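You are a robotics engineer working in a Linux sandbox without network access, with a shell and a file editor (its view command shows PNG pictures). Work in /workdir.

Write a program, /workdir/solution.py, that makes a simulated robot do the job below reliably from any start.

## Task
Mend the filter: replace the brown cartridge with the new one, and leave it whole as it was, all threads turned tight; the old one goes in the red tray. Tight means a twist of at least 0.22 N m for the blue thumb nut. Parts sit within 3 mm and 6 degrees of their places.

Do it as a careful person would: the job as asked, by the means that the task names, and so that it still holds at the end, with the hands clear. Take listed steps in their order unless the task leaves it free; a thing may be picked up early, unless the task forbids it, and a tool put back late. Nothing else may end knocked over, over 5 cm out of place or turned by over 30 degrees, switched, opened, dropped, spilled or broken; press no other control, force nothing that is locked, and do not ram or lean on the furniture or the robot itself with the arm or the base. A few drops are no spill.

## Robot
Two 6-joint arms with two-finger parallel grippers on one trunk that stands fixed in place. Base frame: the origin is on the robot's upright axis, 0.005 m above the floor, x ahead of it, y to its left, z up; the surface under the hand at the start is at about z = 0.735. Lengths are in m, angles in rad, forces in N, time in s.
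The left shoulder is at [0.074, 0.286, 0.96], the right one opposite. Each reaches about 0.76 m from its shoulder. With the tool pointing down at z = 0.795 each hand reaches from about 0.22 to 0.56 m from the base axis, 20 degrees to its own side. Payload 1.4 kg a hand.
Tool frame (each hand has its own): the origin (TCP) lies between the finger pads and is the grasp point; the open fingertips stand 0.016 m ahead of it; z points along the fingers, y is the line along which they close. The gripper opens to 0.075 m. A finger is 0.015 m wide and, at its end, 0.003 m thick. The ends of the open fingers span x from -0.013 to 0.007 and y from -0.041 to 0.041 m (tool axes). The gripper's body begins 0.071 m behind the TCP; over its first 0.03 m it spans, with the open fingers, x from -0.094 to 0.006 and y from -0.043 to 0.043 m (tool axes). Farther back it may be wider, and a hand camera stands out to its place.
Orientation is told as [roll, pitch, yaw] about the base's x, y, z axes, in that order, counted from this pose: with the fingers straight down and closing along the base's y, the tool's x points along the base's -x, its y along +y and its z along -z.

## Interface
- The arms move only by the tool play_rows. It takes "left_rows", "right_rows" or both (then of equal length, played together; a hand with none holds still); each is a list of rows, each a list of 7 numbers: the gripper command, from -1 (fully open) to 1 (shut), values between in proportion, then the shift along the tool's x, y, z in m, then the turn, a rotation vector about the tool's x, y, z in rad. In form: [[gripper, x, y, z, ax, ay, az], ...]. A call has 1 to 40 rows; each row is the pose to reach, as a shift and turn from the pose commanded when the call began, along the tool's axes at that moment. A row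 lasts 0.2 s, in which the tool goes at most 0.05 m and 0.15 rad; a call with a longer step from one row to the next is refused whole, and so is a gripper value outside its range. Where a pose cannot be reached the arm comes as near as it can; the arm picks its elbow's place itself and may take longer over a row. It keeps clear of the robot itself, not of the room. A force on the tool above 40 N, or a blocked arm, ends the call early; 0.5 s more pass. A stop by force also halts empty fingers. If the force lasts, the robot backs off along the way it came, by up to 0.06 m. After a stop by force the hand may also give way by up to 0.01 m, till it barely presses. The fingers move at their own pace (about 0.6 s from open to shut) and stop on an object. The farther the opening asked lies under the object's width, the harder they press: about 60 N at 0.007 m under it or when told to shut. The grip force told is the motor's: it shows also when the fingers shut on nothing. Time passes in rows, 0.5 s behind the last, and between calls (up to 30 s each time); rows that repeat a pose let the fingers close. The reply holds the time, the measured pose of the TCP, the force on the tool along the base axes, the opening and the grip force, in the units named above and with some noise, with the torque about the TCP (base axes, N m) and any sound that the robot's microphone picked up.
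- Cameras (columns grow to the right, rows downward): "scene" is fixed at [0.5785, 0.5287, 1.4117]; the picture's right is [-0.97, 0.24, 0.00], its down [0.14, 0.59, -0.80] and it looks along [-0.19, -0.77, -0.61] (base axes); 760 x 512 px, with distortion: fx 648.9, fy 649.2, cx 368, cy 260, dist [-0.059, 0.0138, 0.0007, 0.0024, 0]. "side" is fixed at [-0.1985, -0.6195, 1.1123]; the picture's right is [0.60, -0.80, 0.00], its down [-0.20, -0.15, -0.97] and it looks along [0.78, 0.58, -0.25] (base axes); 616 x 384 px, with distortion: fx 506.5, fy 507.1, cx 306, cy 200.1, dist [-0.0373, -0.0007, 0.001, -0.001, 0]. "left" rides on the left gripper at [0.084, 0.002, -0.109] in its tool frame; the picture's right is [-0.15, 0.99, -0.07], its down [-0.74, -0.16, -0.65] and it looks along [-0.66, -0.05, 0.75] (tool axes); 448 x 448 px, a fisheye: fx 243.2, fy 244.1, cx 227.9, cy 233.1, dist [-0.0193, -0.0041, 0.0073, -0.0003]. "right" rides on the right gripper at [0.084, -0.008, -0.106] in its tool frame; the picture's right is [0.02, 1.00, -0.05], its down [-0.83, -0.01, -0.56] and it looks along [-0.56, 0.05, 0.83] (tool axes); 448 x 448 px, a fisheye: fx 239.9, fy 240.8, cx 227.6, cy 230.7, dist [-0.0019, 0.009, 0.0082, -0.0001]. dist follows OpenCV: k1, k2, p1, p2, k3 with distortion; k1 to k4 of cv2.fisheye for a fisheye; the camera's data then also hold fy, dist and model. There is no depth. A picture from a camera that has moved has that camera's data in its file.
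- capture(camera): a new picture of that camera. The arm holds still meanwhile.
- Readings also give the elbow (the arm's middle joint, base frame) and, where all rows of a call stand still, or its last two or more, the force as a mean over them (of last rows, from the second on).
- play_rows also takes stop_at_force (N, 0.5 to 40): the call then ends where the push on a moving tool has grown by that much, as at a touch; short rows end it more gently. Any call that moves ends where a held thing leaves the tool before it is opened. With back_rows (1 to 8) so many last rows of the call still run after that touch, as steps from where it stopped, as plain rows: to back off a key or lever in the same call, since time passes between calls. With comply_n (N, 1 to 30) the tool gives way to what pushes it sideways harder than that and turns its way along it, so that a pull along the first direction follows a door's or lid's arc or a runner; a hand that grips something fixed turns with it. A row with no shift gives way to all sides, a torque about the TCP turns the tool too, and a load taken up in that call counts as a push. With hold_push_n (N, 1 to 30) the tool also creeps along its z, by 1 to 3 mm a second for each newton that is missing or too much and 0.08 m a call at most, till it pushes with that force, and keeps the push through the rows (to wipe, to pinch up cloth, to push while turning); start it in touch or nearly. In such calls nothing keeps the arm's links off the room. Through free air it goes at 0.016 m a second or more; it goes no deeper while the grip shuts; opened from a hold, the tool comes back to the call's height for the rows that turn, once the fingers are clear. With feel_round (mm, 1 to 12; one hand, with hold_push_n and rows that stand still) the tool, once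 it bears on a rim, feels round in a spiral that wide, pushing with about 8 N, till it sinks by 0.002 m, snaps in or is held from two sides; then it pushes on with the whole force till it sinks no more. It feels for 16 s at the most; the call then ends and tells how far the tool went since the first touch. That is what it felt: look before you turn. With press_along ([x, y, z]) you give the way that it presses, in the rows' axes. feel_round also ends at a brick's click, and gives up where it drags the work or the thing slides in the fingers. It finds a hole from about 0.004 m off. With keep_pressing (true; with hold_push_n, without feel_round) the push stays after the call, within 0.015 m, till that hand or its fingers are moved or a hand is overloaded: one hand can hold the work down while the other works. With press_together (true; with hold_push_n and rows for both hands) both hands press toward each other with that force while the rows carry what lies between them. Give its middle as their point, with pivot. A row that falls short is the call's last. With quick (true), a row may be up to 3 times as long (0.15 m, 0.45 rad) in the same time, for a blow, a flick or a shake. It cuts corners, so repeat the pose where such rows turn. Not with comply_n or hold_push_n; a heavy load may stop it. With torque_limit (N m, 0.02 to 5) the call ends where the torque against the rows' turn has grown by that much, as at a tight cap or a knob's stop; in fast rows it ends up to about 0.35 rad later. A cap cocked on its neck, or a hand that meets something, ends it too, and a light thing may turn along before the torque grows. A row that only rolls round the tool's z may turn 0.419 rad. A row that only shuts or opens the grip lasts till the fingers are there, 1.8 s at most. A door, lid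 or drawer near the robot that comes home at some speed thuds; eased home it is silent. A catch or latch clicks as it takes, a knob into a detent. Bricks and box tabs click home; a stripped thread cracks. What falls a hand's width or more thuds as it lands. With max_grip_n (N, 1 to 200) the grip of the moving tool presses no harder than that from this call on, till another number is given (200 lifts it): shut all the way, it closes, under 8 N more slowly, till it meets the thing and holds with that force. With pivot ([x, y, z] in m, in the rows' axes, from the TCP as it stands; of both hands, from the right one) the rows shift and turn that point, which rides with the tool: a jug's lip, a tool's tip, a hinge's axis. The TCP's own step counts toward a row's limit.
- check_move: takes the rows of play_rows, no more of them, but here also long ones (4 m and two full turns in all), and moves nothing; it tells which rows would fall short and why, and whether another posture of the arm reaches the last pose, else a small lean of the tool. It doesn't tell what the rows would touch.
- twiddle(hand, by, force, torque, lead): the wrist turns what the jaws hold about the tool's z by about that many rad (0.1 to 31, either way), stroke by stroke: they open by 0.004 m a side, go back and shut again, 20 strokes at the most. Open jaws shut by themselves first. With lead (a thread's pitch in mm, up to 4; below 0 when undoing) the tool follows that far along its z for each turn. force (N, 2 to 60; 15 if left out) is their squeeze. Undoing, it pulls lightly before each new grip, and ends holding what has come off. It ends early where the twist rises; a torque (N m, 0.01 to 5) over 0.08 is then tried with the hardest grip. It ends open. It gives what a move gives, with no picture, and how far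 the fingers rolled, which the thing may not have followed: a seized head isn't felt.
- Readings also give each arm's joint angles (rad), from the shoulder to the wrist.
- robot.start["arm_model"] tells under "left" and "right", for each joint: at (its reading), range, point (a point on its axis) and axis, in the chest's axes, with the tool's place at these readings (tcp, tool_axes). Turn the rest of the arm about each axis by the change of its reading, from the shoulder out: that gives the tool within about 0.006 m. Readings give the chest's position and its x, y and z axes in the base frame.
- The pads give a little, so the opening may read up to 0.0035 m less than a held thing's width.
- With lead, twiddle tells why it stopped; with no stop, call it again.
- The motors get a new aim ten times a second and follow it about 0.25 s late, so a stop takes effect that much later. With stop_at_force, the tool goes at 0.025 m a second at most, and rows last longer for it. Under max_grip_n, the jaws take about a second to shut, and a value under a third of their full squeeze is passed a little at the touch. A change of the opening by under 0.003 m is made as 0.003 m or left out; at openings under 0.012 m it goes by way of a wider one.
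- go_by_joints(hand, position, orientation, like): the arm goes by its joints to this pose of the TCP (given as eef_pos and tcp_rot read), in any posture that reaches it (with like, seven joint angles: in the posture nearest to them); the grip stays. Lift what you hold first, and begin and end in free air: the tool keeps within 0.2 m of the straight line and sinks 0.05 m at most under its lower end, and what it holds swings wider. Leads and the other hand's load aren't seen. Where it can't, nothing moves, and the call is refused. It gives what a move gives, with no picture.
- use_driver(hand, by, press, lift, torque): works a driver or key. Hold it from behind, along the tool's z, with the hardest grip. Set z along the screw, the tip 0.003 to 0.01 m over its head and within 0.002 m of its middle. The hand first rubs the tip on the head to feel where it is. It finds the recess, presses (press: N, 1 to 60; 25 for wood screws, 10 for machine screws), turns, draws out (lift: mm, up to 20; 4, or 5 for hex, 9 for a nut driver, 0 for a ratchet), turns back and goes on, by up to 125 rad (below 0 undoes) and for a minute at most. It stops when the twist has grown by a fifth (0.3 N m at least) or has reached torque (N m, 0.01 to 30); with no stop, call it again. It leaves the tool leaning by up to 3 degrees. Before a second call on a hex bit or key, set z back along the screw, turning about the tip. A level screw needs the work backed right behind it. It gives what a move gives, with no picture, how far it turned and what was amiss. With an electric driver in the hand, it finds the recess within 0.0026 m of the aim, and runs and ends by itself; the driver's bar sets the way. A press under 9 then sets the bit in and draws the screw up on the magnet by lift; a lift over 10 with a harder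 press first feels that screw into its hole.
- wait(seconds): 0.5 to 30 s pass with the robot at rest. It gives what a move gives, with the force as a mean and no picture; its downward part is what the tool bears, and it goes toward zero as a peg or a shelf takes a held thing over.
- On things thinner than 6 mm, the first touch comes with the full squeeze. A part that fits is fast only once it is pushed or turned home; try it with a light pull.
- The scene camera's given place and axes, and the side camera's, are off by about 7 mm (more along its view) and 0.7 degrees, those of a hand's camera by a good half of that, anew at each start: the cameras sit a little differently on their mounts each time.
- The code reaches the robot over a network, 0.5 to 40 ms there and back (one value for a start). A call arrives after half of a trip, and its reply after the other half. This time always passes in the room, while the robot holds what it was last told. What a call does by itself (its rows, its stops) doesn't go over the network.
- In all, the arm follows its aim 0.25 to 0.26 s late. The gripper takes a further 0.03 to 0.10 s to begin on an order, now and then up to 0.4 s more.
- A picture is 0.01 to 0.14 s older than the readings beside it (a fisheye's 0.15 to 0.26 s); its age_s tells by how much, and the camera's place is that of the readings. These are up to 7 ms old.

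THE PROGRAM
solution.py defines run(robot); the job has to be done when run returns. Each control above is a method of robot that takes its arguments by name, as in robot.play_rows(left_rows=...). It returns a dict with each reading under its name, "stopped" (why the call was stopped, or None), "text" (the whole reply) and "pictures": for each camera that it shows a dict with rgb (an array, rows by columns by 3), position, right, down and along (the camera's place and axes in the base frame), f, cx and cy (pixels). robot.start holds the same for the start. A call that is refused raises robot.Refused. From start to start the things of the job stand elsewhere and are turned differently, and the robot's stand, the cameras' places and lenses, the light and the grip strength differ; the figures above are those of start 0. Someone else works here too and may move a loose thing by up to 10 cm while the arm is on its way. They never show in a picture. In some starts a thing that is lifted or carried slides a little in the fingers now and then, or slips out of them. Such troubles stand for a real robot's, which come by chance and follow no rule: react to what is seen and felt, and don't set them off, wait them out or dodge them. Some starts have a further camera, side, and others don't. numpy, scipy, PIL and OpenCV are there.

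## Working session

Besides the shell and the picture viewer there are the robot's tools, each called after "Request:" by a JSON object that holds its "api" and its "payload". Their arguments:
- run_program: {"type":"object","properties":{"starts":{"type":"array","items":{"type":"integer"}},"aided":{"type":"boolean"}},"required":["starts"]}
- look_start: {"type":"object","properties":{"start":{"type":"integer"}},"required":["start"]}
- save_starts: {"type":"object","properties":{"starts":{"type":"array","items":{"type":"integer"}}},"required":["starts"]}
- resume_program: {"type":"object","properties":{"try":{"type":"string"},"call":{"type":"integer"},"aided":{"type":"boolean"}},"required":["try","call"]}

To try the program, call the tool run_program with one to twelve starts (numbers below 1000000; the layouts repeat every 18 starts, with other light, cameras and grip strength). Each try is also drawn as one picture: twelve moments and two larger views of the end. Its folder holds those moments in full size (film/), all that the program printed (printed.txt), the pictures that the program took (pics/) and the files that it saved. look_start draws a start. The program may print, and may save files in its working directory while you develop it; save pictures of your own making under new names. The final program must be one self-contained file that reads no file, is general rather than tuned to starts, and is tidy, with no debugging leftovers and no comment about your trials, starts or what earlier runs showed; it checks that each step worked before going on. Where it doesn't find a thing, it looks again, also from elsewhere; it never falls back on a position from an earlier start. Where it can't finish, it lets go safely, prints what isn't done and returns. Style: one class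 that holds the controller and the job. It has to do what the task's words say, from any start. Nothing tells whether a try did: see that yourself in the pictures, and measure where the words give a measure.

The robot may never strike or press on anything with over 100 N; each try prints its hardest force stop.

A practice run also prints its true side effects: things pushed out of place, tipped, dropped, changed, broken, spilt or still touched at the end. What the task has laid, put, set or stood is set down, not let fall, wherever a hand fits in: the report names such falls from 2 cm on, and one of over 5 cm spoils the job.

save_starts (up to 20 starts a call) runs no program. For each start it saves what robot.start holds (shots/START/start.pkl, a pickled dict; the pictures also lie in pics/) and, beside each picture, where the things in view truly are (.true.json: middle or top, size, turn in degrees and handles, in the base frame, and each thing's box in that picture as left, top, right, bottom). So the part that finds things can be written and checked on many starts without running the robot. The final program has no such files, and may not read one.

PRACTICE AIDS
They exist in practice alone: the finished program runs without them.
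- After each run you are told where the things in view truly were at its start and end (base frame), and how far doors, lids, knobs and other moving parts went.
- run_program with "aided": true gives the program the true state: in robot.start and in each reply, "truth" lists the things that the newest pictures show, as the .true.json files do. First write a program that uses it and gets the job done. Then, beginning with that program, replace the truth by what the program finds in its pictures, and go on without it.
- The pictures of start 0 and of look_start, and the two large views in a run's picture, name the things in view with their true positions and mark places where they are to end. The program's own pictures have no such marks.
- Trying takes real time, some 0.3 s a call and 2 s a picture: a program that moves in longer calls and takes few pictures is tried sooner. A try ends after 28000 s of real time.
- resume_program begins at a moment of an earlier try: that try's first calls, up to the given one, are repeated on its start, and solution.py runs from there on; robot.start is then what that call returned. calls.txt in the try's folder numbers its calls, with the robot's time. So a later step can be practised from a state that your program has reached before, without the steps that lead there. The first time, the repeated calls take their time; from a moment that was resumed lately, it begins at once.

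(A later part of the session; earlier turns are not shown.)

```bash
cd /workdir && sed -n 420,844p src/b_job.py
```

```text
            turn = 0.0 if yaws is None else min(wrap(yaws - yaw), key=abs)
            position, axes = self.grip_pose(name, as_if_upright(name, part) + height * UP, yaw + turn, lean)
            if norm((position - arm.position)[:2]) > 0.012 + height / 2:
                raise LookupError
            return position, axes

        try:
            for height in heights:
                self.settle(goal, 0.0012 + height / 8, tries=1 if height else 4)
        except LookupError:
            return False
        self.set_jaws(0.0, grip.squeeze)
        if abs(arm.width - grip.width) > 0.004:
            self.play([None] * 4, touching=True)
        if abs(arm.width - grip.width) > 0.004:
            self.set_jaws(grip.width + 0.018)
            return False
        first = (part.position - arm.position) @ arm.axes * [1, 0, 1], arm.axes.T @ part.axes
        self.held = SimpleNamespace(name=name, width=arm.width, first=first, position=first[0], axes=first[1])
        return True

    def let_go(self):
        name, self.held = self.held.name, None
        self.play([(self.arm.position, self.arm.axes)], touching=True)
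        self.set_jaws(GRIPS[name].width + 0.018)

    def take(self, name, goal=None):
        """Takes a part off the rod or off the table, in a grip that suits its goal."""
        arm = self.arm
        if name == "nut" and name in self.stack:
            self.unscrew()
        for _ in range(4):
            if self.held:
                break
            foot = self.places["filter"] + self.stack[name] * UP if name in self.stack else self.places[name]
            _, yaw, lean = self.best_grip(name, foot, goal)
            arm.jaws = max(-1.0, 1 - 2 * (GRIPS[name].width + 0.018) / OPEN)
            clear = max(0.045, self.places["filter"][2] + ROD_TOP + 0.025 - foot[2] - GRIPS[name].height) if name in self.stack else 0.045
            self.travel(*self.grip_pose(name, foot + clear * UP, yaw, lean))
            self.close_on(name, yaw, lean, (0.022, 0.008, 0.0))
        if not self.held:
            raise RuntimeError(f"the {name} could not be gripped")
        self.lift()
        self.watch(self.look())

    def lift(self):
        """Raises the held part gently off the table, or off the rod."""
        self.stack.pop(self.held.name, None)
        self.places.pop(self.held.name, None)
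        rise = ROD_TOP + 0.012 - self.rod_height() if self.at_rod(self.held_foot()) else 0.025
        self.move(self.arm.position + max(rise, 0.0) * UP, pace=0.008, touching=True)

    def stand(self, foot, yaw):
        """Stands the held part here, by touch, and lifts the hand off it."""
        name = self.held.name
        if norm((self.held_foot() - foot)[:2]) > 0.03:
            self.travel(*self.carry_pose(foot + 0.04 * UP, yaw))
        self.watch(self.look())
        pose = self.carry_pose(foot + 0.008 * UP, yaw)
        self.move(*pose, pace=0.012)
        if not self.lower(*pose, 0.025):
            raise RuntimeError(f"nothing bears the {name} where it was to stand")
        self.places[name] = self.held_foot()
        self.let_go()
        self.move(self.arm.position + 0.04 * UP, pace=0.015, leaning=True)

    def park(self):
        name = self.held.name
        self.stand(*self.free_spot(name, self.held_lean(), self.places["filter"]))
        self.locate(name)

    def over_rod(self, height, yaw, nudge=(0.0, 0.0)):
        """The pose that holds the part's foot this high on the rod's axis, from a new picture."""
        view = self.look()
        if height > ROD_TOP or GRIPS[self.held.name].height < 0.05:
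            self.watch(view)
        if self.held.name != "flask":
            _, pixels, _, _ = trace(view, SHAPES[self.held.name], self.held_foot(), self.arm.axes @ self.held.axes)
            hull = cv2.convexHull(pixels.round().astype(np.int32))
            cv2.fillConvexPoly(view.clear, hull, 0)
            cv2.polylines(view.clear, [hull], True, 0, 5)
        base = self.locate("filter", view)
        return self.carry_pose(base.position + height * base.axes[:, 2] + spin(yaw * UP) @ [*nudge, 0.0], yaw)

    def thread_on(self, yaw, seat):
        """Slides the held part down the rod to this height; where it stays caught, it starts anew a little aside."""
        arm, name = self.arm, self.held.name
        catch = CATCH.get(name, ROD_TOP)
        for nudge in 0.0015 * np.array([(0, 0), (0, 0), (-1, 0), (1, 0), (0, 1), (0, -1)]):
            self.travel(*self.carry_pose(self.places["filter"] + (ROD_TOP + 0.025) * UP, yaw))
            self.settle(lambda: self.over_rod(ROD_TOP + 0.016, yaw), 0.003)
            for height in (0.125, 0.08):
                if height > catch:
                    self.settle(lambda: self.over_rod(height, yaw), 0.003, tries=2)
            pose = self.settle(lambda: self.over_rod(catch + 0.009, yaw, nudge), 0.0015, tries=3)
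            for radius in (0.0025, 0.004, 0.0):
                self.lower(np.r_[pose[0][:2], arm.position[2]], pose[1], self.rod_height() - seat + 0.004)
                pose = self.over_rod(seat, yaw, nudge)
                if self.rod_height() < seat + SEATED_WITHIN.get(name, 0.007):
                    return
                if radius:
                    self.rub(*pose, radius)
            self.lift()
        raise RuntimeError(f"the {name} does not go down the rod")

    def rod_height(self):
        return (self.held_foot() - self.places["filter"])[2]

    def mount(self):
        """Puts the held part in its place on the filter."""
        name = self.held.name
        if name == "nut":
            self.screw_on()
        else:
            self.thread_on(self.best_yaw(name, self.places["filter"] + SEAT[name] * UP, self.held_lean())[1], SEAT[name])
            self.let_go()
            self.stack[name] = SEAT[name]
        self.move(np.r_[self.arm.position[:2], self.places["filter"][2] + FILTER_TOP + 0.025], pace=0.015, leaning=True)
        if name == "flask":
            self.feel_on_rod(name)
        if self.stack[name] > SEAT[name] or self.sight(name).rise > 0.003:
            raise RuntimeError(f"the {name} does not sit down in its place")

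    def find_tray(self):
        for yaw in (None, 0.0, 0.6, -0.6):
            view = self.look() if yaw is None else self.look_from(self.places["tray"], 0.3, yaw, 0.45)
            tray = red_tray(view, self.places["tray"], 0.24)
            if tray is not None:
                self.places["tray"] = tray
                return tray
        raise RuntimeError("the red tray is not to be seen")

    def discard(self):
        """Stands the held cartridge in the tray, or where the other arm can take it if the tray is too far."""
        name = self.held.name
        for _ in range(4):
            tray = self.places["tray"]
            cost, yaw = self.best_yaw(name, tray, self.held_lean())
            if cost > 1.5:
                self.stand(*self.free_spot(name, self.held_lean(), np.array([0.36, 0.0, tray[2]])))
                return
            self.travel(*self.carry_pose(tray + 0.13 * UP, yaw))
            if norm(self.find_tray() - tray) < 0.025:
                self.move(*self.carry_pose(self.places["tray"] + 0.045 * UP, yaw), leaning=True)
                self.stand(self.places["tray"] + 0.006 * UP, yaw)
                self.move(self.arm.position + 0.09 * UP, leaning=True)
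                if norm((self.find_tray() - self.places[name])[:2]) > IN_TRAY:
                    raise RuntimeError(f"the {name} is not in the tray")
                return
        raise RuntimeError("the red tray does not stay in one place")

    # The nut

    def stroke_range(self):
        """The lean and the lowest and highest yaw at which the hand can turn the nut."""
        foot = self.places["filter"] + (THREAD_TOP + 0.015) * UP
        ahead, choices = self.facing(foot), []
        for lean in np.radians(np.arange(0, 36, 5)):
            yaws = ahead + np.radians(np.arange(-105, 106, 5))
            good = np.array([self.margin(*self.grip_pose("nut", foot, yaw, lean)) > 0.06 for yaw in yaws])
            for run_of_yaws in np.split(yaws, np.flatnonzero(~good)):
                run_of_yaws = run_of_yaws[np.isin(run_of_yaws, yaws[good])]
                if len(run_of_yaws) > 12:
                    choices.append((min(np.ptp(run_of_yaws), 3.3) - 3 * lean, lean, run_of_yaws[0], run_of_yaws[-1]))
        if not choices:
            raise RuntimeError("the nut is out of reach")
        return max(choices)[1:]

    def tool_yaw(self):
        ahead = self.facing(self.arm.position)
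        return ahead + wrap(bearing(self.arm.axes[:, 1]) - np.pi / 2 - ahead)

    def twist(self, angle, rise=0.0, pace=0.3, press=0.0, **options):
        """Turns the hand about the nut's upright axis; tells whether it was stopped."""
        arm = self.arm
        hub = arm.position + arm.axes @ GRIPS["nut"].point
        if self.held:
            hub = self.held_foot()
        shares = np.linspace(0, 1, int(abs(angle) / pace) + 2)[1:]
        poses = [(hub + spin(share * angle * UP) @ (arm.position - hub) + (share * rise - press) * UP,
                  spin(share * angle * UP) @ arm.axes) for share in shares]
        return self.play(poses + [None], touching=bool(self.held), quick=pace > 0.12, **options)

    def grip_nut(self, yaw, lean):
        """Grips the nut on the rod, with the hand near this yaw."""
        for attempt in range(4):
            foot = self.places["filter"] + THREAD_TOP * UP
            if attempt == 0 and norm(self.arm.position - foot) < 0.04:
                self.twist(yaw - self.tool_yaw(), pace=0.36)
                heights = (0.0,)
            else:
                self.arm.jaws = 1 - 2 * (GRIPS["nut"].width + 0.018) / OPEN
                self.travel(*self.grip_pose("nut", foot + 0.04 * UP, yaw, lean))
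                heights = (0.022, 0.008, 0.0)
            if self.close_on("nut", yaw, lean, heights):
                return
        raise RuntimeError("the nut could not be gripped")

    def nut_is_free(self):
        """Tries the held nut with a light pull."""
        position, axes = self.arm.position, self.arm.axes
        pull = 0.004 + 0.013 * norm((position - SHOULDER[self.arm.side])[:2])
        self.play([(position + share * pull * UP, axes) for share in (0.3, 0.7, 1.0)], touching=True)
        return self.arm.position[2] - position[2] > 0.004

    def unscrew(self):
        lean, low, high = self.stroke_range()
        start = low + np.pi / 6
        for _ in range(50):
            self.grip_nut(start, lean)
            angle = high - self.tool_yaw()
            self.twist(angle, PITCH * angle / (2 * np.pi))
            if self.nut_is_free():
                return
            start = low + (self.tool_yaw() - low) % (np.pi / 3)
            self.let_go()
        raise RuntimeError("the nut does not come off")

    def screw_on(self):
        lean, low, high = self.stroke_range()
        for _ in range(4):
            self.thread_on(high, THREAD_TOP)
            self.twist(low - self.tool_yaw(), pace=0.2, press=0.003, torque_limit=0.15)
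            if not self.nut_is_free():
                break
        else:
            raise RuntimeError("the nut does not take the thread")
        self.stack["nut"] = SEAT["nut"]
        drags = [0.05]
        for _ in range(50):
            start = high - (high - self.tool_yaw()) % (np.pi / 3)
            self.let_go()
            self.grip_nut(start, lean)
            angle = low - self.tool_yaw()
            if not self.twist(angle, PITCH * angle / (2 * np.pi), pace=0.2, torque_limit=0.1):
                drags.append(self.arm.twist)
            elif self.tighten(low, np.median(drags)):
                self.let_go()
                return
        raise RuntimeError("the nut does not get tight")

    def tighten(self, low, drag):
        """Turns the nut on in small steps; tells whether it came to bear a firm twist beyond the wrist's drag."""
        twists = []
        while self.tool_yaw() > low and len(twists) < 40:
            self.twist(-0.05 - 0.1 * max(twists + [0.0]), pace=0.11)
            twists.append(self.arm.twist - drag)
            firm = len(twists) >= 3 and np.mean(twists[-3:]) > FIRM
            base_turns_along = len(twists) >= 8 and np.mean(twists[-8:-4]) > TIGHT + 0.1 < np.mean(twists[-4:])
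            if firm or base_turns_along:
                return True
        return False

    # Mishaps

    def feel_on_rod(self, name):
        """Feels beside the rod for the top of a part; if it is there, it is noted in the stack at that height."""
        arm, length = self.arm, length_of(name)
        highest = CATCH.get(name, THREAD_TOP if name == "nut" else SEAT[name])
        _, yaw, lean = self.best_grip(name, self.places["filter"] + SEAT[name] * UP)
        axes = attitude(yaw, lean)
        tips = axes[:, 2] * 0.016 - 0.006 * abs(np.sin(lean)) * UP
        arm.jaws = 1 - 1.3 * GRIPS[name].width / OPEN
        self.travel(self.places["filter"] + (FILTER_TOP + 0.02) * UP - tips, axes)
        for height in (FILTER_TOP + 0.01, highest + length + 0.008):
            pose = self.settle(lambda: (self.locate("filter").position + height * UP - tips, axes), 0.002, tries=3)
        if self.lower(*pose, highest - SEAT[name] + 0.012):
            foot = (arm.position + tips - self.places["filter"])[2] - length
            if foot > SEAT[name] - 0.005:
                self.stack[name] = foot if foot > SEAT[name] + 0.006 else SEAT[name]
                self.places.pop(name, None)
        self.move(arm.position + 0.02 * UP, pace=0.01, touching=True)

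    def spot_any(self, views, name, middle, radius):
        """The fits, one a view, for the way of resting that suits a part best; None if there is none."""
        choices = []
        for axes, foot in resting_poses(name):
            fits = [self.spot(view, name, middle + foot, radius, axes=axes) for view in views]
            if all(fits):
                on_base = norm((middle_of(name, fits[0]) - self.places["filter"])[:2]) < 0.065
                if on_base == (middle[2] > self.places["filter"][2] + 0.013):
                    choices.append(fits)
        return max(choices, key=lambda fits: sum(fit.quality + fit.score for fit in fits), default=None)

    def seek(self, name):
        """Looks for a part that has fallen or been knocked over, and notes where and how it rests."""
        base, length = self.places["filter"], length_of(name)
        fell = np.r_[self.places[name][:2], base[2]]
        for yaw, radius in ((0.0, 0.16), (0.6, 0.24), (-0.6, 0.32), (0.0, 0.4)):
            view = self.look_from(fell, 0.28, yaw)
            for middle, extent in ((fell, radius), (base + BASE[-1][6] * UP, 0.06)):
                fits = self.spot_any([view], name, middle, extent)
                if fits:
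                    middle = np.r_[middle_of(name, fits[0])[:2], middle[2]]
                    views = [self.look_from(middle, 0.22, turn) for turn in (yaw - 0.4, yaw + 0.4)]
                    fits = self.spot_any(views, name, middle, 0.025)
                if not fits:
                    continue
                foot, axes = fits[-1].position, fits[-1].axes
                sense = (middle - fell) @ axes[:, 2]
                if name == "flask":
                    sense = sum(flask_tint(seen, fit.position + length * fit.axes[:, 2], fit.axes)
                                - flask_tint(seen, fit.position, fit.axes) for seen, fit in zip(views, fits))
                if is_lying(axes) and name != "nut" and sense < 0:
                    foot, axes = foot + length * axes[:, 2], spin(np.pi * UP) @ axes
                self.places[name] = foot
                self.fallen = {} if is_upright(axes) else {name: axes}
                return
        raise RuntimeError(f"the {name} is lost")

    def turn_over(self, name):
        """Turns a fallen part upright, or as far that way as the wrist goes; where it cannot, it lays it somewhere better."""
        arm, grip = self.arm, GRIPS[name]
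        part = SimpleNamespace(position=self.places[name], axes=self.fallen[name])
        foot, yaws = as_if_upright(name, part), grip_yaws(name, part.axes)
        if yaws is None:
            raise RuntimeError(f"the {name} lies upside down")
        choices = []
        for yaw, leans in zip(yaws, 3 * QUARTER_TURNS[grip.height > 0.05]):
            first, last = np.array(leans) * min(1.0, np.arccos(part.axes[2, 2]) / np.ptp(leans))
            for lean in (first, 0.0, 0.2, 0.4, 0.6):
                cost, turned = self.best_yaw(name, foot, lean, np.array([yaw]))
                choices.append((cost + (lean != first) * (2 + lean), turned, lean, first, last))
        _, yaw, lean, first, last = min(choices)
        arm.jaws = max(-1.0, 1 - 2 * (grip.width + 0.022) / OPEN)
        self.travel(*self.grip_pose(name, foot + 0.07 * UP, yaw, lean))
        if not self.close_on(name, yaw, lean, (0.045, 0.025, 0.012, 0.0)):
            return
        held, turns = self.held, lean == first
        stands = turns and is_lying(part.axes)
        middle, held.axes = middle_of(name, held), attitude(0.0, last if turns else lean).T
        held.position = middle - (length_of(name) if stands else grip.width) / 2 * held.axes[:, 2]
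        self.lift()
        offset = (grip.point - held.position) @ held.axes - grip.height * UP
        spot, yaw = self.free_spot(name, last if stands else [self.held_lean(), first], self.places["filter"], offset)
        self.travel(*self.carry_pose(spot + 0.04 * UP, yaw))
        self.stand(spot, yaw)
        if not stands:
            self.places[name] += np.sign(first) * length_of(name) / 2 * heading(yaw)

    def recover(self, name):
        """Frees the hand after a mishap, and brings a part that has got away back to where it can be taken."""
        if self.held and name not in self.stack:
            self.lift()
            self.stand(*self.free_spot(name, self.held_lean(), self.places["filter"]))
        else:
            self.held = None
            self.set_jaws(GRIPS[name].width + 0.018)
            self.move(self.arm.position + 0.02 * UP, pace=0.01, leaning=True)
        if name not in self.stack and self.at_rod(self.places[name]):
            self.feel_on_rod(name)
        if name in self.stack:
            return
        for _ in range(6):
            self.seek(name)
            if not self.fallen:
                return
            self.turn_over(name)
        raise RuntimeError(f"the {name} could not be stood upright")

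    def withdraw(self):
        """Sets down whatever is still held, and takes the hand clear."""
        with suppress(RuntimeError, self.robot.Refused):
            if self.held and self.held.name not in self.stack:
                self.lift()
                self.park()
            elif self.held:
                self.let_go()
            self.stand_by()

    # The job

    def shift(self, name, put, goal=None):
        """Takes a part and puts it down; after a mishap it begins anew."""
        for attempt in range(ATTEMPTS):
            try:
                if attempt:
                    self.recover(name)
                if not self.held:
                    self.take(name, goal)
                put()
                return
            except (RuntimeError, self.robot.Refused) as trouble:
                if attempt == ATTEMPTS - 1:
                    raise
                print(f"Trying again, because {trouble}.")

    def throw_out(self):
        name = "old cartridge"
        foot = self.places["filter"] + SEAT[name] * UP
        direct = self.best_grip(name, foot, self.places["tray"])[0] < self.best_grip(name, foot)[0] + 1.2
        self.shift(name, self.discard, self.places["tray"] if direct else None)
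        if norm((self.places[name] - self.places["tray"])[:2]) > IN_TRAY:
            first, places = self.arm, dict(self.places)
            self.stand_by()
            self.arm = next(arm for arm in self.arms.values() if arm is not first)
            self.calibrate(name)
            offset = self.places[name] - places[name]
            self.places = {other: place + offset for other, place in places.items()}
            self.shift(name, self.discard, self.places["tray"])
            self.stand_by()
            self.arm, self.places = first, {other: place - offset for other, place in self.places.items()}

    def steps(self):
        yield "find the things", self.survey
        for name in ("nut", "washer", "flask", "plate"):
            yield f"take off the {name}", lambda name=name: self.shift(name, self.park)
        yield "put the old cartridge in the tray", self.throw_out
        for name in ("new cartridge", "plate", "flask", "washer", "nut"):
            yield f"fit the {name}", lambda name=name: self.shift(name, self.mount, self.places["filter"] + SEAT[name] * UP)

    def run(self):
        steps = list(self.steps())
        try:
            while steps:
                steps[0][1]()
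                del steps[0]
            print("The filter is mended and the old cartridge is in the tray.")
        except (RuntimeError, self.robot.Refused) as trouble:
            print(f"Stopped, because {trouble}. Not done: " + "; ".join(label for label, _ in steps) + ".")
        self.withdraw()


def run(robot):
    FilterJob(robot).run()
```

```bash
cd /workdir && cat dev/tail.py dev/build.sh dev/lg.sh dev/stops.py dev/sum.py dev/x6.py; ls; ls tries 2>/dev/null | tail -30
```

```text
# ---- development logging
import pickle as _pk, functools as _ft, time as _tm, traceback as _tb
_F=open('dbg.txt','w'); _S=SimpleNamespace(n=0,t=0,depth=0,truth={},looks=[],plays=[],job=None,rep=None,states={},t0=_tm.time())
_NM={'brown cartridge':'old cartridge','new cartridge':'new cartridge','orange pressure plate':'plate','clear flask':'flask','black sealing washer':'washer','blue thumb nut':'nut','white filter base':'filter','red tray':'tray'}
def _f(x):
    if isinstance(x,np.ndarray): return '['+' '.join('%.1f'%(v*1000) for v in x)+']' if x.ndim==1 and len(x)<8 else 'M'
    if isinstance(x,(float,np.floating)): return '%.3f'%x
    if isinstance(x,tuple): return '('+' '.join(map(_f,x))+')'
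    if isinstance(x,SimpleNamespace): return ' '.join(k[0]+'='+_f(getattr(x,k)) for k in('position','quality','score','rise') if hasattr(x,k))+(' tilt'+_f(np.degrees(x.axes[:2,2])/1000) if hasattr(x,'quality') else '')
    if callable(x) or isinstance(x,list): return '.'
    return str(x)
def note(*a): print('%d %.0f'%(_S.n,_S.t),' '*_S.depth+' '.join(map(_f,a)),file=_F,flush=True)
def _tr(n):
    t=_S.truth.get(n); return '' if not t else '<%s %s z%s y%s t%s>'%(n,t['centre'][:2],t['foot_top_z'],t['yaw'],t['tilt'])
class _Robot:
    def __init__(s,r): s.r=r; s.start=r.start; s.Refused=r.Refused; s.got(r.start)
    def got(s,rep):
        for t in rep.get('truth') or []: _S.truth[_NM.get(t['name'],t['name'])]=t
        if 'left_eef_pos' in rep: _S.rep=rep; _S.t=rep['time_s']
    def __getattr__(s,name):
        def f(**kw):
            _S.kw=kw; rep=getattr(s.r,name)(**kw); _S.n+=1; s.got(rep)
            if name=='capture': _S.pic=dict(rep['pictures'][kw['camera']]); _S.pic['rgb']=cv2.imencode('.png',_S.pic['rgb'])[1]
            if rep.get('stopped'): note('STOPPED',rep['stopped'])
            for k in rep:
                if 'sound' in k or 'hear' in k: note('SOUND',k,str(rep[k]))
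            return rep
        return f
_QUIET={'read','margin','within_reach','facing','shape_of','refine','give','rod_height','posts','grip_pose','best_yaw','held_lean','held_foot','carry_pose','tool_yaw','steps','look_from','settle','move','travel','locate','held_pose'}
def _wrap(name,fn):
    @_ft.wraps(fn)
    def g(self,*a,**k):
        arm=self.arm
        if name=='play':
            b=(arm.angles,arm.slack)
            try: r=fn(self,*a,**k)
            finally:
                o,fr,_=pose_for(arm.side,b[0]+b[1]); _S.plays.append((_S.n,arm.side,b,[joints_for(arm.side,o+fr@x[1:4],fr@spin(x[4:])) for x in _S.kw[arm.side+'_rows']],arm.angles,(len(a)>1 and a[1]) or k.get('touching',False),_S.rep[arm.side+'_force']))
                p=a[0][-1]; note('.play',len(a[0]),arm.position,*(['miss',arm.position-p[0],np.degrees(rotvec(arm.axes@p[1].T))/1000] if p is not None else []),'w',arm.width*1000,'F',str(_S.rep[arm.side+'_force']),'Mz',arm.twist)
            return r
        if name=='look':
            r=fn(self); h=self.held
            _S.looks.append(dict(n=_S.n,pic=_S.pic,eye=r.eye,axes=r.axes,tool=(arm.position,arm.axes,arm.width),truth=dict(_S.truth),stack=dict(self.stack),held=h and dict(vars(h)),places=dict(self.places),fits=[]))
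            r.rec=_S.looks[-1]; return r
        if name in('spot','sight','watch','over_rod'):
            r=fn(self,*a,**k); h=self.held
            if name=='watch': note('watch',h.name,h.position,'lean',np.degrees(self.held_lean()),_tr(h.name))
            elif name=='over_rod': note('over_rod',a[0],'err',arm.position-r[0],'foot',self.held_foot()-self.places['filter'],_tr(h.name))
            elif 'axes' not in k: n=a[1] if name=='spot' else a[0]; note(name,n,r,_tr(n))
            return r
        note('>',name,*a,*k.values()); _S.depth+=1
        if _S.depth<=3 and name!='run': _S.states.setdefault(_S.n,_pk.dumps({k:v for k,v in vars(self).items() if k!='robot'}))
        try: r=fn(self,*a,**k)
        except BaseException as e: note('!',name,repr(e)); raise
        finally: _S.depth-=1
        if r is not None and name!='calibrate': note('<',name,*(r if isinstance(r,list) else [r]))
        if name=='lower' and not self.held: note('FELT',(arm.position+arm.axes[:,2]*0.016-self.places['filter'])[2]*1000-6*norm(arm.axes[:2,2]))
        if name=='seek': note('SEEK',a[0],self.places[a[0]],self.fallen.get(a[0],np.eye(3))[:,2]/10,_tr(a[0]))
        if name=='calibrate': note('bias',np.degrees(arm.bias)/1000,'cam',arm.camera[0])
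        if name=='survey': note('SURVEY',arm.side,'spout',np.degrees(self.spout),*[x for n,p in self.places.items() for x in(n,p,_tr(n))]); _pk.dump(self.table,open('table.pkl','wb'))
        return r
    return g
for _n,_fn in list(vars(FilterJob).items()):
    if callable(_fn) and not _n.startswith('_') and _n not in _QUIET: setattr(FilterJob,_n,_wrap(_n,_fn))
_align=align
def align(view,shape,*a,**k):
    r=_align(view,shape,*a,**k)
    if hasattr(view,'rec'): view.rec['fits'].append((next((n for n in SHAPES if SHAPES[n] is shape),'filter'),dict(vars(r))))
    return r
def _resume(job,run,n):
    vars(job).update(_pk.loads(_pk.load(open('/workdir/runs/%s/states.pkl'%run,'rb'))[n])); job.read(job.robot.start); _S.n=n; job.stack={k:SEAT[k] for k in job.stack} if isinstance(job.stack,list) else job.stack
def _main(job): job.run()
def run(robot):
    job=FilterJob(_Robot(robot))
    try: _main(job)
    except Exception: note(_tb.format_exc()); print('CRASH',_tb.format_exc()[-300:])
    finally: note('END real',_tm.time()-_S.t0); _pk.dump(_S.looks,open('looks.pkl','wb')); _pk.dump(_S.plays,open('plays.pkl','wb')); _pk.dump(_S.states,open('states.pkl','wb'))
#!/bin/bash
cd /workdir; cat src/a_core.py src/b_job.py > solution.py
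if [ "$1" != clean ]; then cat dev/tail.py "$@" >> solution.py; fi
python3 -c "import ast;ast.parse(open('solution.py').read())"
#!/bin/bash
# lg.sh run from to [exclude-regex]
awk -v a=$2 -v b=$3 '$1>=a && $1<=b' /workdir/runs/$1/dbg.txt | sed 's/<[a-z ]* \[/<[/; s/  */ /g; s/\([0-9]\.[0-9]\)00 /\1 /g' | grep -Ev "${4:-zzzz}" | cut -c1-175
import re,sys
for r in sys.argv[1:]:
    st=[]; o=[]
    for l in open('/workdir/runs/%s/dbg.txt'%r):
        m=re.match(r'\d+ \d+( +)> (\w+) ?([a-z]*)',l)
        if m: d=len(m[1])-1; st=st[:d]+[m[2]+(':'+m[3] if m[2]=='shift' else '')]
        if 'STOPPED' in l and 'torque' not in l:
            d=len(re.match(r'\d+ \d+( +)',l)[1])-1; print(r,l.split()[0],'/'.join(st[1:d]),re.sub(r'.*stopped in (row \d+).*?: ',r'\1 ',l)[:60].strip())
        if 'FELT' in l: o.append('%s:%.0f'%(l.split()[0],float(l.split()[-1])))
    print('   felt',r,*o)
import sys,re,pickle,numpy as np
for r in sys.argv[1:]:
    s=open('/workdir/runs/%s/dbg.txt'%r).read().split('\n'); out=[r]; cur=None; C={}
    for l in s:
        m=re.match(r'(\d+) \d+ +> (thread_on|take) ?([a-z ]*)',l)
        if m and m[2]=='take': cur=m[3].strip()[:3]
        if m and m[2]=='thread_on': C.setdefault(cur,[m[1],0,0])
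        if '> rub' in l: C[cur][1]+=1
        if re.search(r'SOUND|! (take|mount|park|survey|discard|recover)|close_on False|Traceback|DROP|> turn_over|> feel_on',l) or ('STOPPED' in l and 'torque' not in l): out.append(re.sub(r'^(\d+) \d+ +',r'\1:',l)[:70]+'(%s);'%cur)
    print(*out,*['%s@%s rub%d'%(k,v[0],v[1]) for k,v in C.items()])
    T=[i for i,l in enumerate(s) if '> tighten' in l]
    if T:
        y=[re.search(r'<filter (.*) z.* y(\S+)',l).groups() for l in s if '<filter' in l and 'SURVEY' not in l]
        print('    T',len(T),'drag',s[T[-1]].split()[-1],*[l.split()[-1][1:4] for l in s[T[-1]:] if '.play 2' in l][-12:],y and (y[0],y[-1]))

def _main(job):
    rng=np.random.default_rng(int(abs(job.robot.start['left_eef_pos'][0]*1e4+job.robot.start['right_eef_pos'][1]*1e7))+_SEED)
    real=job.robot.__getattr__('play_rows'); st=SimpleNamespace(held=None,z=None,done=set())
    def play_rows(**kw):
        h=job.held; key=job.arm.side+'_rows'
        if h and h.name not in job.stack and h.name not in job.fallen and h.name not in job.places:
            if h is not st.held:
                tag=(h.name,'new cartridge' in job.stack); st.held=h
                st.z=job.arm.position[2]+rng.uniform(0.03,0.08) if tag not in st.done and rng.random()<_P.get(h.name,0.5) else None; st.done.add(tag)
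            if st.z:
                zs=[(job.arm.position+job.arm.axes@r[1:4])[2] for r in kw[key]]
                k=next((i for i,z in enumerate(zs) if z>st.z),None)
                if k is not None:
                    st.z=None; rows=kw[key][:k+1]; r=np.array(rows[-1])
                    free=norm((job.held_foot()-job.places['filter'])[:2])>0.03
                    if free and rng.random()<0.7:
                        s=rng.choice([-1,1]); 
                        for i in range(4): r[4:]=rotvec(spin(r[4:])@spin([0,0.13*s,0])); rows.append(r.tolist())
                    r[0]=-1; rows+=[r.tolist()]*3
                    rep=dict(real(**{key:rows})); rep['stopped']='the held thing was let fall'; note('DROP',h.name,free)
                    return rep
        return real(**kw)
    job.robot.play_rows=play_rows
    job.run()
_SEED=1; _P={'nut':0.5,'washer':0.4,'flask':0.4,'old cartridge':0.3,'new cartridge':0.7,'plate':0.3}
dev
pics
runs
shots
solution.py
src
src_v017
start0
```

```bash
cd /workdir && sed -i "s/_QUIET={'read',/_QUIET={'at_rod','read',/" dev/tail.py && ls runs | tail -12 && python3 dev/sum.py 022_start28 022_start32 && python3 dev/stops.py 022_start28 022_start32 022_start18
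```

```text
021_start28
021_start29
021_start30
021_start31
022_start18
022_start27
022_start28
022_start32
022_start33
022_start34
022_start35
022_start36
022_start28 305:DROP new cartridge True(new); 306:! mount RuntimeError('the new cartridge slipped out of the fingers(new); 315:> turn_over new cartridge(new); 459:< close_on False(fla); 465:< close_on False(fla); 471:< close_on False(fla); 477:< close_on False(fla); 477:! take RuntimeError('the flask could not be gripped')(fla); 544:> feel_on_rod flask(fla); 646:DROP nut True(nut); 647:! mount RuntimeError('the nut slipped out of the fingers')(nut); new@304 rub0 pla@406 rub0 fla@502 rub0 was@591 rub0 nut@645 rub0
    T 2 drag 0.030 .22 .27 .36 .36 .43 .43 .35 .41 .30 0.0 (('[0.439, 0.211]', '-87.0'), ('[0.444, 0.216]', '-100.0'))
022_start32 364:DROP plate False(pla); 365:! take RuntimeError('the plate slipped out of the fingers')(pla); 367:> feel_on_rod plate(pla); 432:DROP old cartridge False(old); 433:! take RuntimeError('the arm met something on its way')(old); 661:> feel_on_rod flask(fla); 765:DROP nut True(nut); 766:! mount RuntimeError('the nut slipped out of the fingers')(nut); 775:> turn_over nut(nut); 787:STOPPED stopped in row 2 (right hand): the force on the tool passe(nut); 788:! recover RuntimeError('the arm met something on its way')(nut); 797:> turn_over nut(nut); 809:STOPPED stopped in row 3 (right hand): the force on the tool passe(nut); 810:! recover RuntimeError('the arm met something on its way')(nut); 819:> turn_over nut(nut); 829:STOPPED stopped in row 2 (right hand): the force on the tool passe(nut); 830:! recover RuntimeError('the arm met something on its way')(nut); 839:> turn_over nut(nut); 850:STOPPED stopped in row 4 (right hand): the force on the tool passe(nut); 851:! recover RuntimeError('the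 arm met something on its way')(nut); new@495 rub0 pla@550 rub0 fla@613 rub0 was@709 rub0 nut@764 rub0
   felt 022_start28 571:138
022_start32 787 shift:nut/recover/turn_over/close_on row 2 the force on the tool passed its limit at 42 N (the re
022_start32 809 shift:nut/recover/turn_over/close_on row 3 the force on the tool passed its limit at 44 N (the re
022_start32 829 shift:nut/recover/turn_over/close_on row 2 the force on the tool passed its limit at 47 N (the re
022_start32 850 shift:nut/recover/turn_over/close_on row 4 the force on the tool passed its limit at 42 N (the re
   felt 022_start32 386:128 689:138
022_start18 314 shift:plate/take/lift row 2 the force on the tool passed its limit at 40 N (the re
   felt 022_start18 657:143 796:143 892:138
```

```bash
cd /workdir && dev/lg.sh 022_start28 448 503 'at_rod' | head -90
```

```text
448 525 watch plate [1.2 -0.3 24.3] lean 5.859 <[0.426, 0.221] z[0.847, 0.863] y-85.0 t0>
448 525 spot filter p=[420.7 222.2 729.2] q=0.898 s=0.480 tilt[0.0 0.1] <[0.439, 0.211] z[0.736, 0.891] y-87.0 t0>
448 525 over_rod 0.111 err [0.5 -0.1 -0.2] foot [0.5 0.1 110.8] <[0.426, 0.221] z[0.847, 0.863] y-85.0 t0>
448 525 > let_go
449 525 .play 1 [419.5 222.7 864.9] miss [-0.6 -0.0 0.5] [-0.1 0.2 -0.1] w 20.1 F [-3.6, 1.0, 1.2] Mz -0.040
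449 525 > set_jaws 0.039
450 526 .play 2 [419.5 223.4 864.8] w 39.3 F [-1.5, -0.6, 0.2] Mz 0.030
451 529 .play 9 [420.6 223.0 926.1] w 39.3 F [-0.4, -0.3, -0.8] Mz 0.020
452 529 spot filter p=[421.9 221.8 729.2] q=0.951 s=0.949 tilt[-0.0 0.3] <[0.439, 0.211] z[0.736, 0.891] y-87.0 t0>
452 529 sight plate p=[422.2 222.3 839.5] q=0.962 r=-0.001 tilt[0.1 -0.0] <[0.426, 0.221] z[0.847, 0.863] y-85.0 t0>
452 529 > shift flask . [421.9 221.8 755.2]
452 529 > take flask [421.9 221.8 755.2]
452 529 > best_grip flask [365.0 -2.9 727.3] [421.9 221.8 755.2]
452 529 < best_grip (0.055 -0.782 0.175)
453 530 .play 4 [420.2 222.9 940.7] w 74.9 F [0.5, 0.2, -0.8] Mz 0.010
454 533 .play 9 [362.5 0.3 946.0] w 74.9 F [-2.4, 2.2, -0.7] Mz 0.010
455 535 .play 7 [360.8 0.7 869.1] w 74.9 F [-0.6, 0.5, 0.3] Mz 0.010
455 535 > close_on flask -0.782 0.175 (0.022 0.008 0.000)
456 535 spot flask None <[0.368, 0.004] z[0.736, 0.844] y-119.0 t0>
456 535 spot flask None <[0.368, 0.004] z[0.736, 0.844] y-119.0 t0>
457 537 .play 7 [362.2 -0.3 934.3] w 74.9 F [-0.5, 0.3, -1.1] Mz -0.010
458 539 .play 7 [274.3 85.8 1028.5] w 74.9 F [0.5, -2.1, 1.2] Mz 0.030
459 539 spot flask p=[371.1 -7.1 721.7] q=0.677 s=0.637 tilt[-0.1 0.1] <[0.368, 0.004] z[0.736, 0.844] y-119.0 t0>
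459 539 sight flask p=[371.1 -7.1 721.7] q=0.677 s=0.637 tilt[-0.1 0.1] <[0.368, 0.004] z[0.736, 0.844] y-119.0 t0>
459 539 < close_on False
459 539 > best_grip flask [371.1 -7.1 721.7] [421.9 221.8 755.2]
459 539 < best_grip (0.055 -0.779 0.175)
460 541 .play 7 [368.1 -3.2 942.9] w 74.9 F [-2.3, 2.5, -0.5] Mz -0.020
461 543 .play 7 [368.1 -4.1 864.9] w 74.9 F [-0.1, -0.6, 1.2] Mz 0.010
461 543 > close_on flask -0.779 0.175 (0.022 0.008 0.000)
462 543 spot flask None <[0.368, 0.004] z[0.736, 0.844] y-119.0 t0>
462 543 spot flask None <[0.368, 0.004] z[0.736, 0.844] y-119.0 t0>
463 545 .play 7 [368.3 -5.1 938.2] w 74.9 F [-0.3, 0.4, 0.7] Mz -0.030
464 547 .play 7 [281.5 79.8 1019.5] w 74.9 F [1.0, -1.9, 1.3] Mz -0.020
465 547 spot flask p=[372.0 -8.0 719.4] q=0.792 s=0.666 tilt[0.1 -0.2] <[0.368, 0.004] z[0.736, 0.844] y-119.0 t0>
465 547 sight flask p=[372.0 -8.0 719.4] q=0.792 s=0.666 tilt[0.1 -0.2] <[0.368, 0.004] z[0.736, 0.844] y-119.0 t0>
465 547 < close_on False
465 547 > best_grip flask [372.0 -8.0 719.4] [421.9 221.8 755.2]
465 547 < best_grip (0.055 -0.779 0.175)
466 550 .play 7 [369.4 -3.9 943.3] w 74.9 F [-2.5, 2.4, -1.1] Mz 0.020
467 552 .play 6 [368.6 -4.9 863.4] w 74.9 F [0.8, 0.6, 0.8] Mz 0.030
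467 552 > close_on flask -0.779 0.175 (0.022 0.008 0.000)
468 552 spot flask None <[0.368, 0.004] z[0.736, 0.844] y-119.0 t0>
468 552 spot flask None <[0.368, 0.004] z[0.736, 0.844] y-119.0 t0>
469 554 .play 7 [369.3 -5.5 932.5] w 74.9 F [-1.2, 0.3, -0.8] Mz -0.010
470 556 .play 7 [281.9 79.6 1019.3] w 74.9 F [1.0, -0.3, 0.7] Mz 0.010
471 556 spot flask p=[372.6 -9.3 718.8] q=0.708 s=0.635 tilt[-0.1 -0.1] <[0.368, 0.004] z[0.736, 0.844] y-119.0 t0>
471 556 sight flask p=[372.6 -9.3 718.8] q=0.708 s=0.635 tilt[-0.1 -0.1] <[0.368, 0.004] z[0.736, 0.844] y-119.0 t0>
471 556 < close_on False
471 556 > best_grip flask [372.6 -9.3 718.8] [421.9 221.8 755.2]
471 556 < best_grip (0.055 -0.780 0.175)
472 558 .play 7 [368.9 -4.0 942.6] w 74.9 F [-2.2, 3.1, -0.5] Mz 0.010
473 560 .play 6 [368.9 -5.8 861.6] w 74.9 F [0.5, -1.2, 0.0] Mz -0.010
473 560 > close_on flask -0.780 0.175 (0.022 0.008 0.000)
474 560 spot flask None <[0.368, 0.004] z[0.736, 0.844] y-119.0 t0>
474 560 spot flask None <[0.368, 0.004] z[0.736, 0.844] y-119.0 t0>
475 562 .play 7 [369.0 -5.3 933.7] w 74.9 F [-0.7, 1.3, -0.3] Mz -0.020
476 564 .play 7 [281.5 79.7 1015.9] w 74.9 F [0.6, -0.9, 1.3] Mz 0.010
477 564 spot flask p=[372.4 -8.7 717.8] q=0.771 s=0.672 tilt[0.0 -0.1] <[0.368, 0.004] z[0.736, 0.844] y-119.0 t0>
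477 564 sight flask p=[372.4 -8.7 717.8] q=0.771 s=0.672 tilt[0.0 -0.1] <[0.368, 0.004] z[0.736, 0.844] y-119.0 t0>
477 564 < close_on False
477 564 ! take RuntimeError('the flask could not be gripped')
477 564 > recover flask
477 564 > set_jaws 0.075
478 565 .play 2 [281.5 79.7 1015.9] w 74.9 F [1.1, -1.6, 0.3] Mz 0.030
479 567 .play 6 [281.0 80.1 1035.5] w 74.9 F [-1.6, 1.3, -1.8] Mz 0.020
479 567 > seek flask
480 568 .play 4 [288.2 73.9 1010.3] w 74.9 F [0.0, 0.0, 0.4] Mz 0.010
481 568 > spot_any . flask [372.4 -8.7 729.2] 0.160
481 568 < spot_any p=[369.8 -3.5 724.8] q=0.771 s=0.641 tilt[-0.3 0.1]
482 572 .play 7 [333.1 82.7 948.0] w 74.9 F [0.0, 0.6, 1.9] Mz 0.040
484 574 .play 12 [283.4 30.8 946.1] w 74.9 F [-1.0, 1.8, -0.8] Mz -0.040
485 574 > spot_any . flask [369.4 -3.4 729.2] 0.025
485 574 < spot_any p=[366.0 -7.7 722.4] q=0.708 s=0.599 tilt[0.3 0.1] p=[369.5 -2.0 724.8] q=0.833 s=0.686 tilt[-0.1 -0.2]
485 574 SEEK flask [369.5 -2.0 724.8] [0.0 0.0 100.0] <[0.368, 0.004] z[0.736, 0.844] y-119.0 t0>
485 574 > take flask [421.9 221.8 755.2]
485 574 > best_grip flask [369.5 -2.0 724.8] [421.9 221.8 755.2]
485 574 < best_grip (0.055 -0.773 0.175)
486 578 .play 9 [366.8 1.0 940.4] w 74.9 F [-2.5, 1.7, -1.4] Mz -0.030
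487 580 .play 7 [367.0 0.5 867.4] w 74.9 F [-1.1, 0.0, 0.8] Mz 0.010
487 580 > close_on flask -0.773 0.175 (0.022 0.008 0.000)
488 580 spot flask p=[367.2 -3.2 722.4] q=0.583 s=0.562 tilt[-0.1 -0.3] <[0.368, 0.004] z[0.736, 0.844] y-119.0 t0>
488 580 sight flask p=[367.2 -3.2 722.4] q=0.583 s=0.562 tilt[-0.1 -0.3] <[0.368, 0.004] z[0.736, 0.844] y-119.0 t0>
489 581 .play 5 [363.1 -0.0 840.1] w 74.9 F [0.8, 0.6, 0.3] Mz -0.020
490 581 spot flask p=[363.8 -1.6 727.6] q=0.604 s=0.570 tilt[-0.0 -0.2] <[0.368, 0.004] z[0.736, 0.844] y-119.0 t0>
490 581 sight flask p=[363.8 -1.6 727.6] q=0.604 s=0.570 tilt[-0.0 -0.2] <[0.368, 0.004] z[0.736, 0.844] y-119.0 t0>
491 582 .play 4 [361.3 1.5 831.3] w 74.9 F [0.5, -1.2, 0.9] Mz -0.030
492 582 spot flask p=[363.6 -1.4 728.4] q=0.656 s=0.595 tilt[0.0 -0.0] <[0.368, 0.004] z[0.736, 0.844] y-119.0 t0>
492 582 sight flask p=[363.6 -1.4 728.4] q=0.656 s=0.595 tilt[0.0 -0.0] <[0.368, 0.004] z[0.736, 0.844] y-119.0 t0>
493 584 .play 4 [358.9 1.9 820.6] w 74.9 F [1.6, -1.4, -0.2] Mz 0.040
```

```bash
cd /workdir && python3 dev/lk.py 022_start28 4 1 - 455:490 >/dev/null; echo ok
```

```text
ok
```

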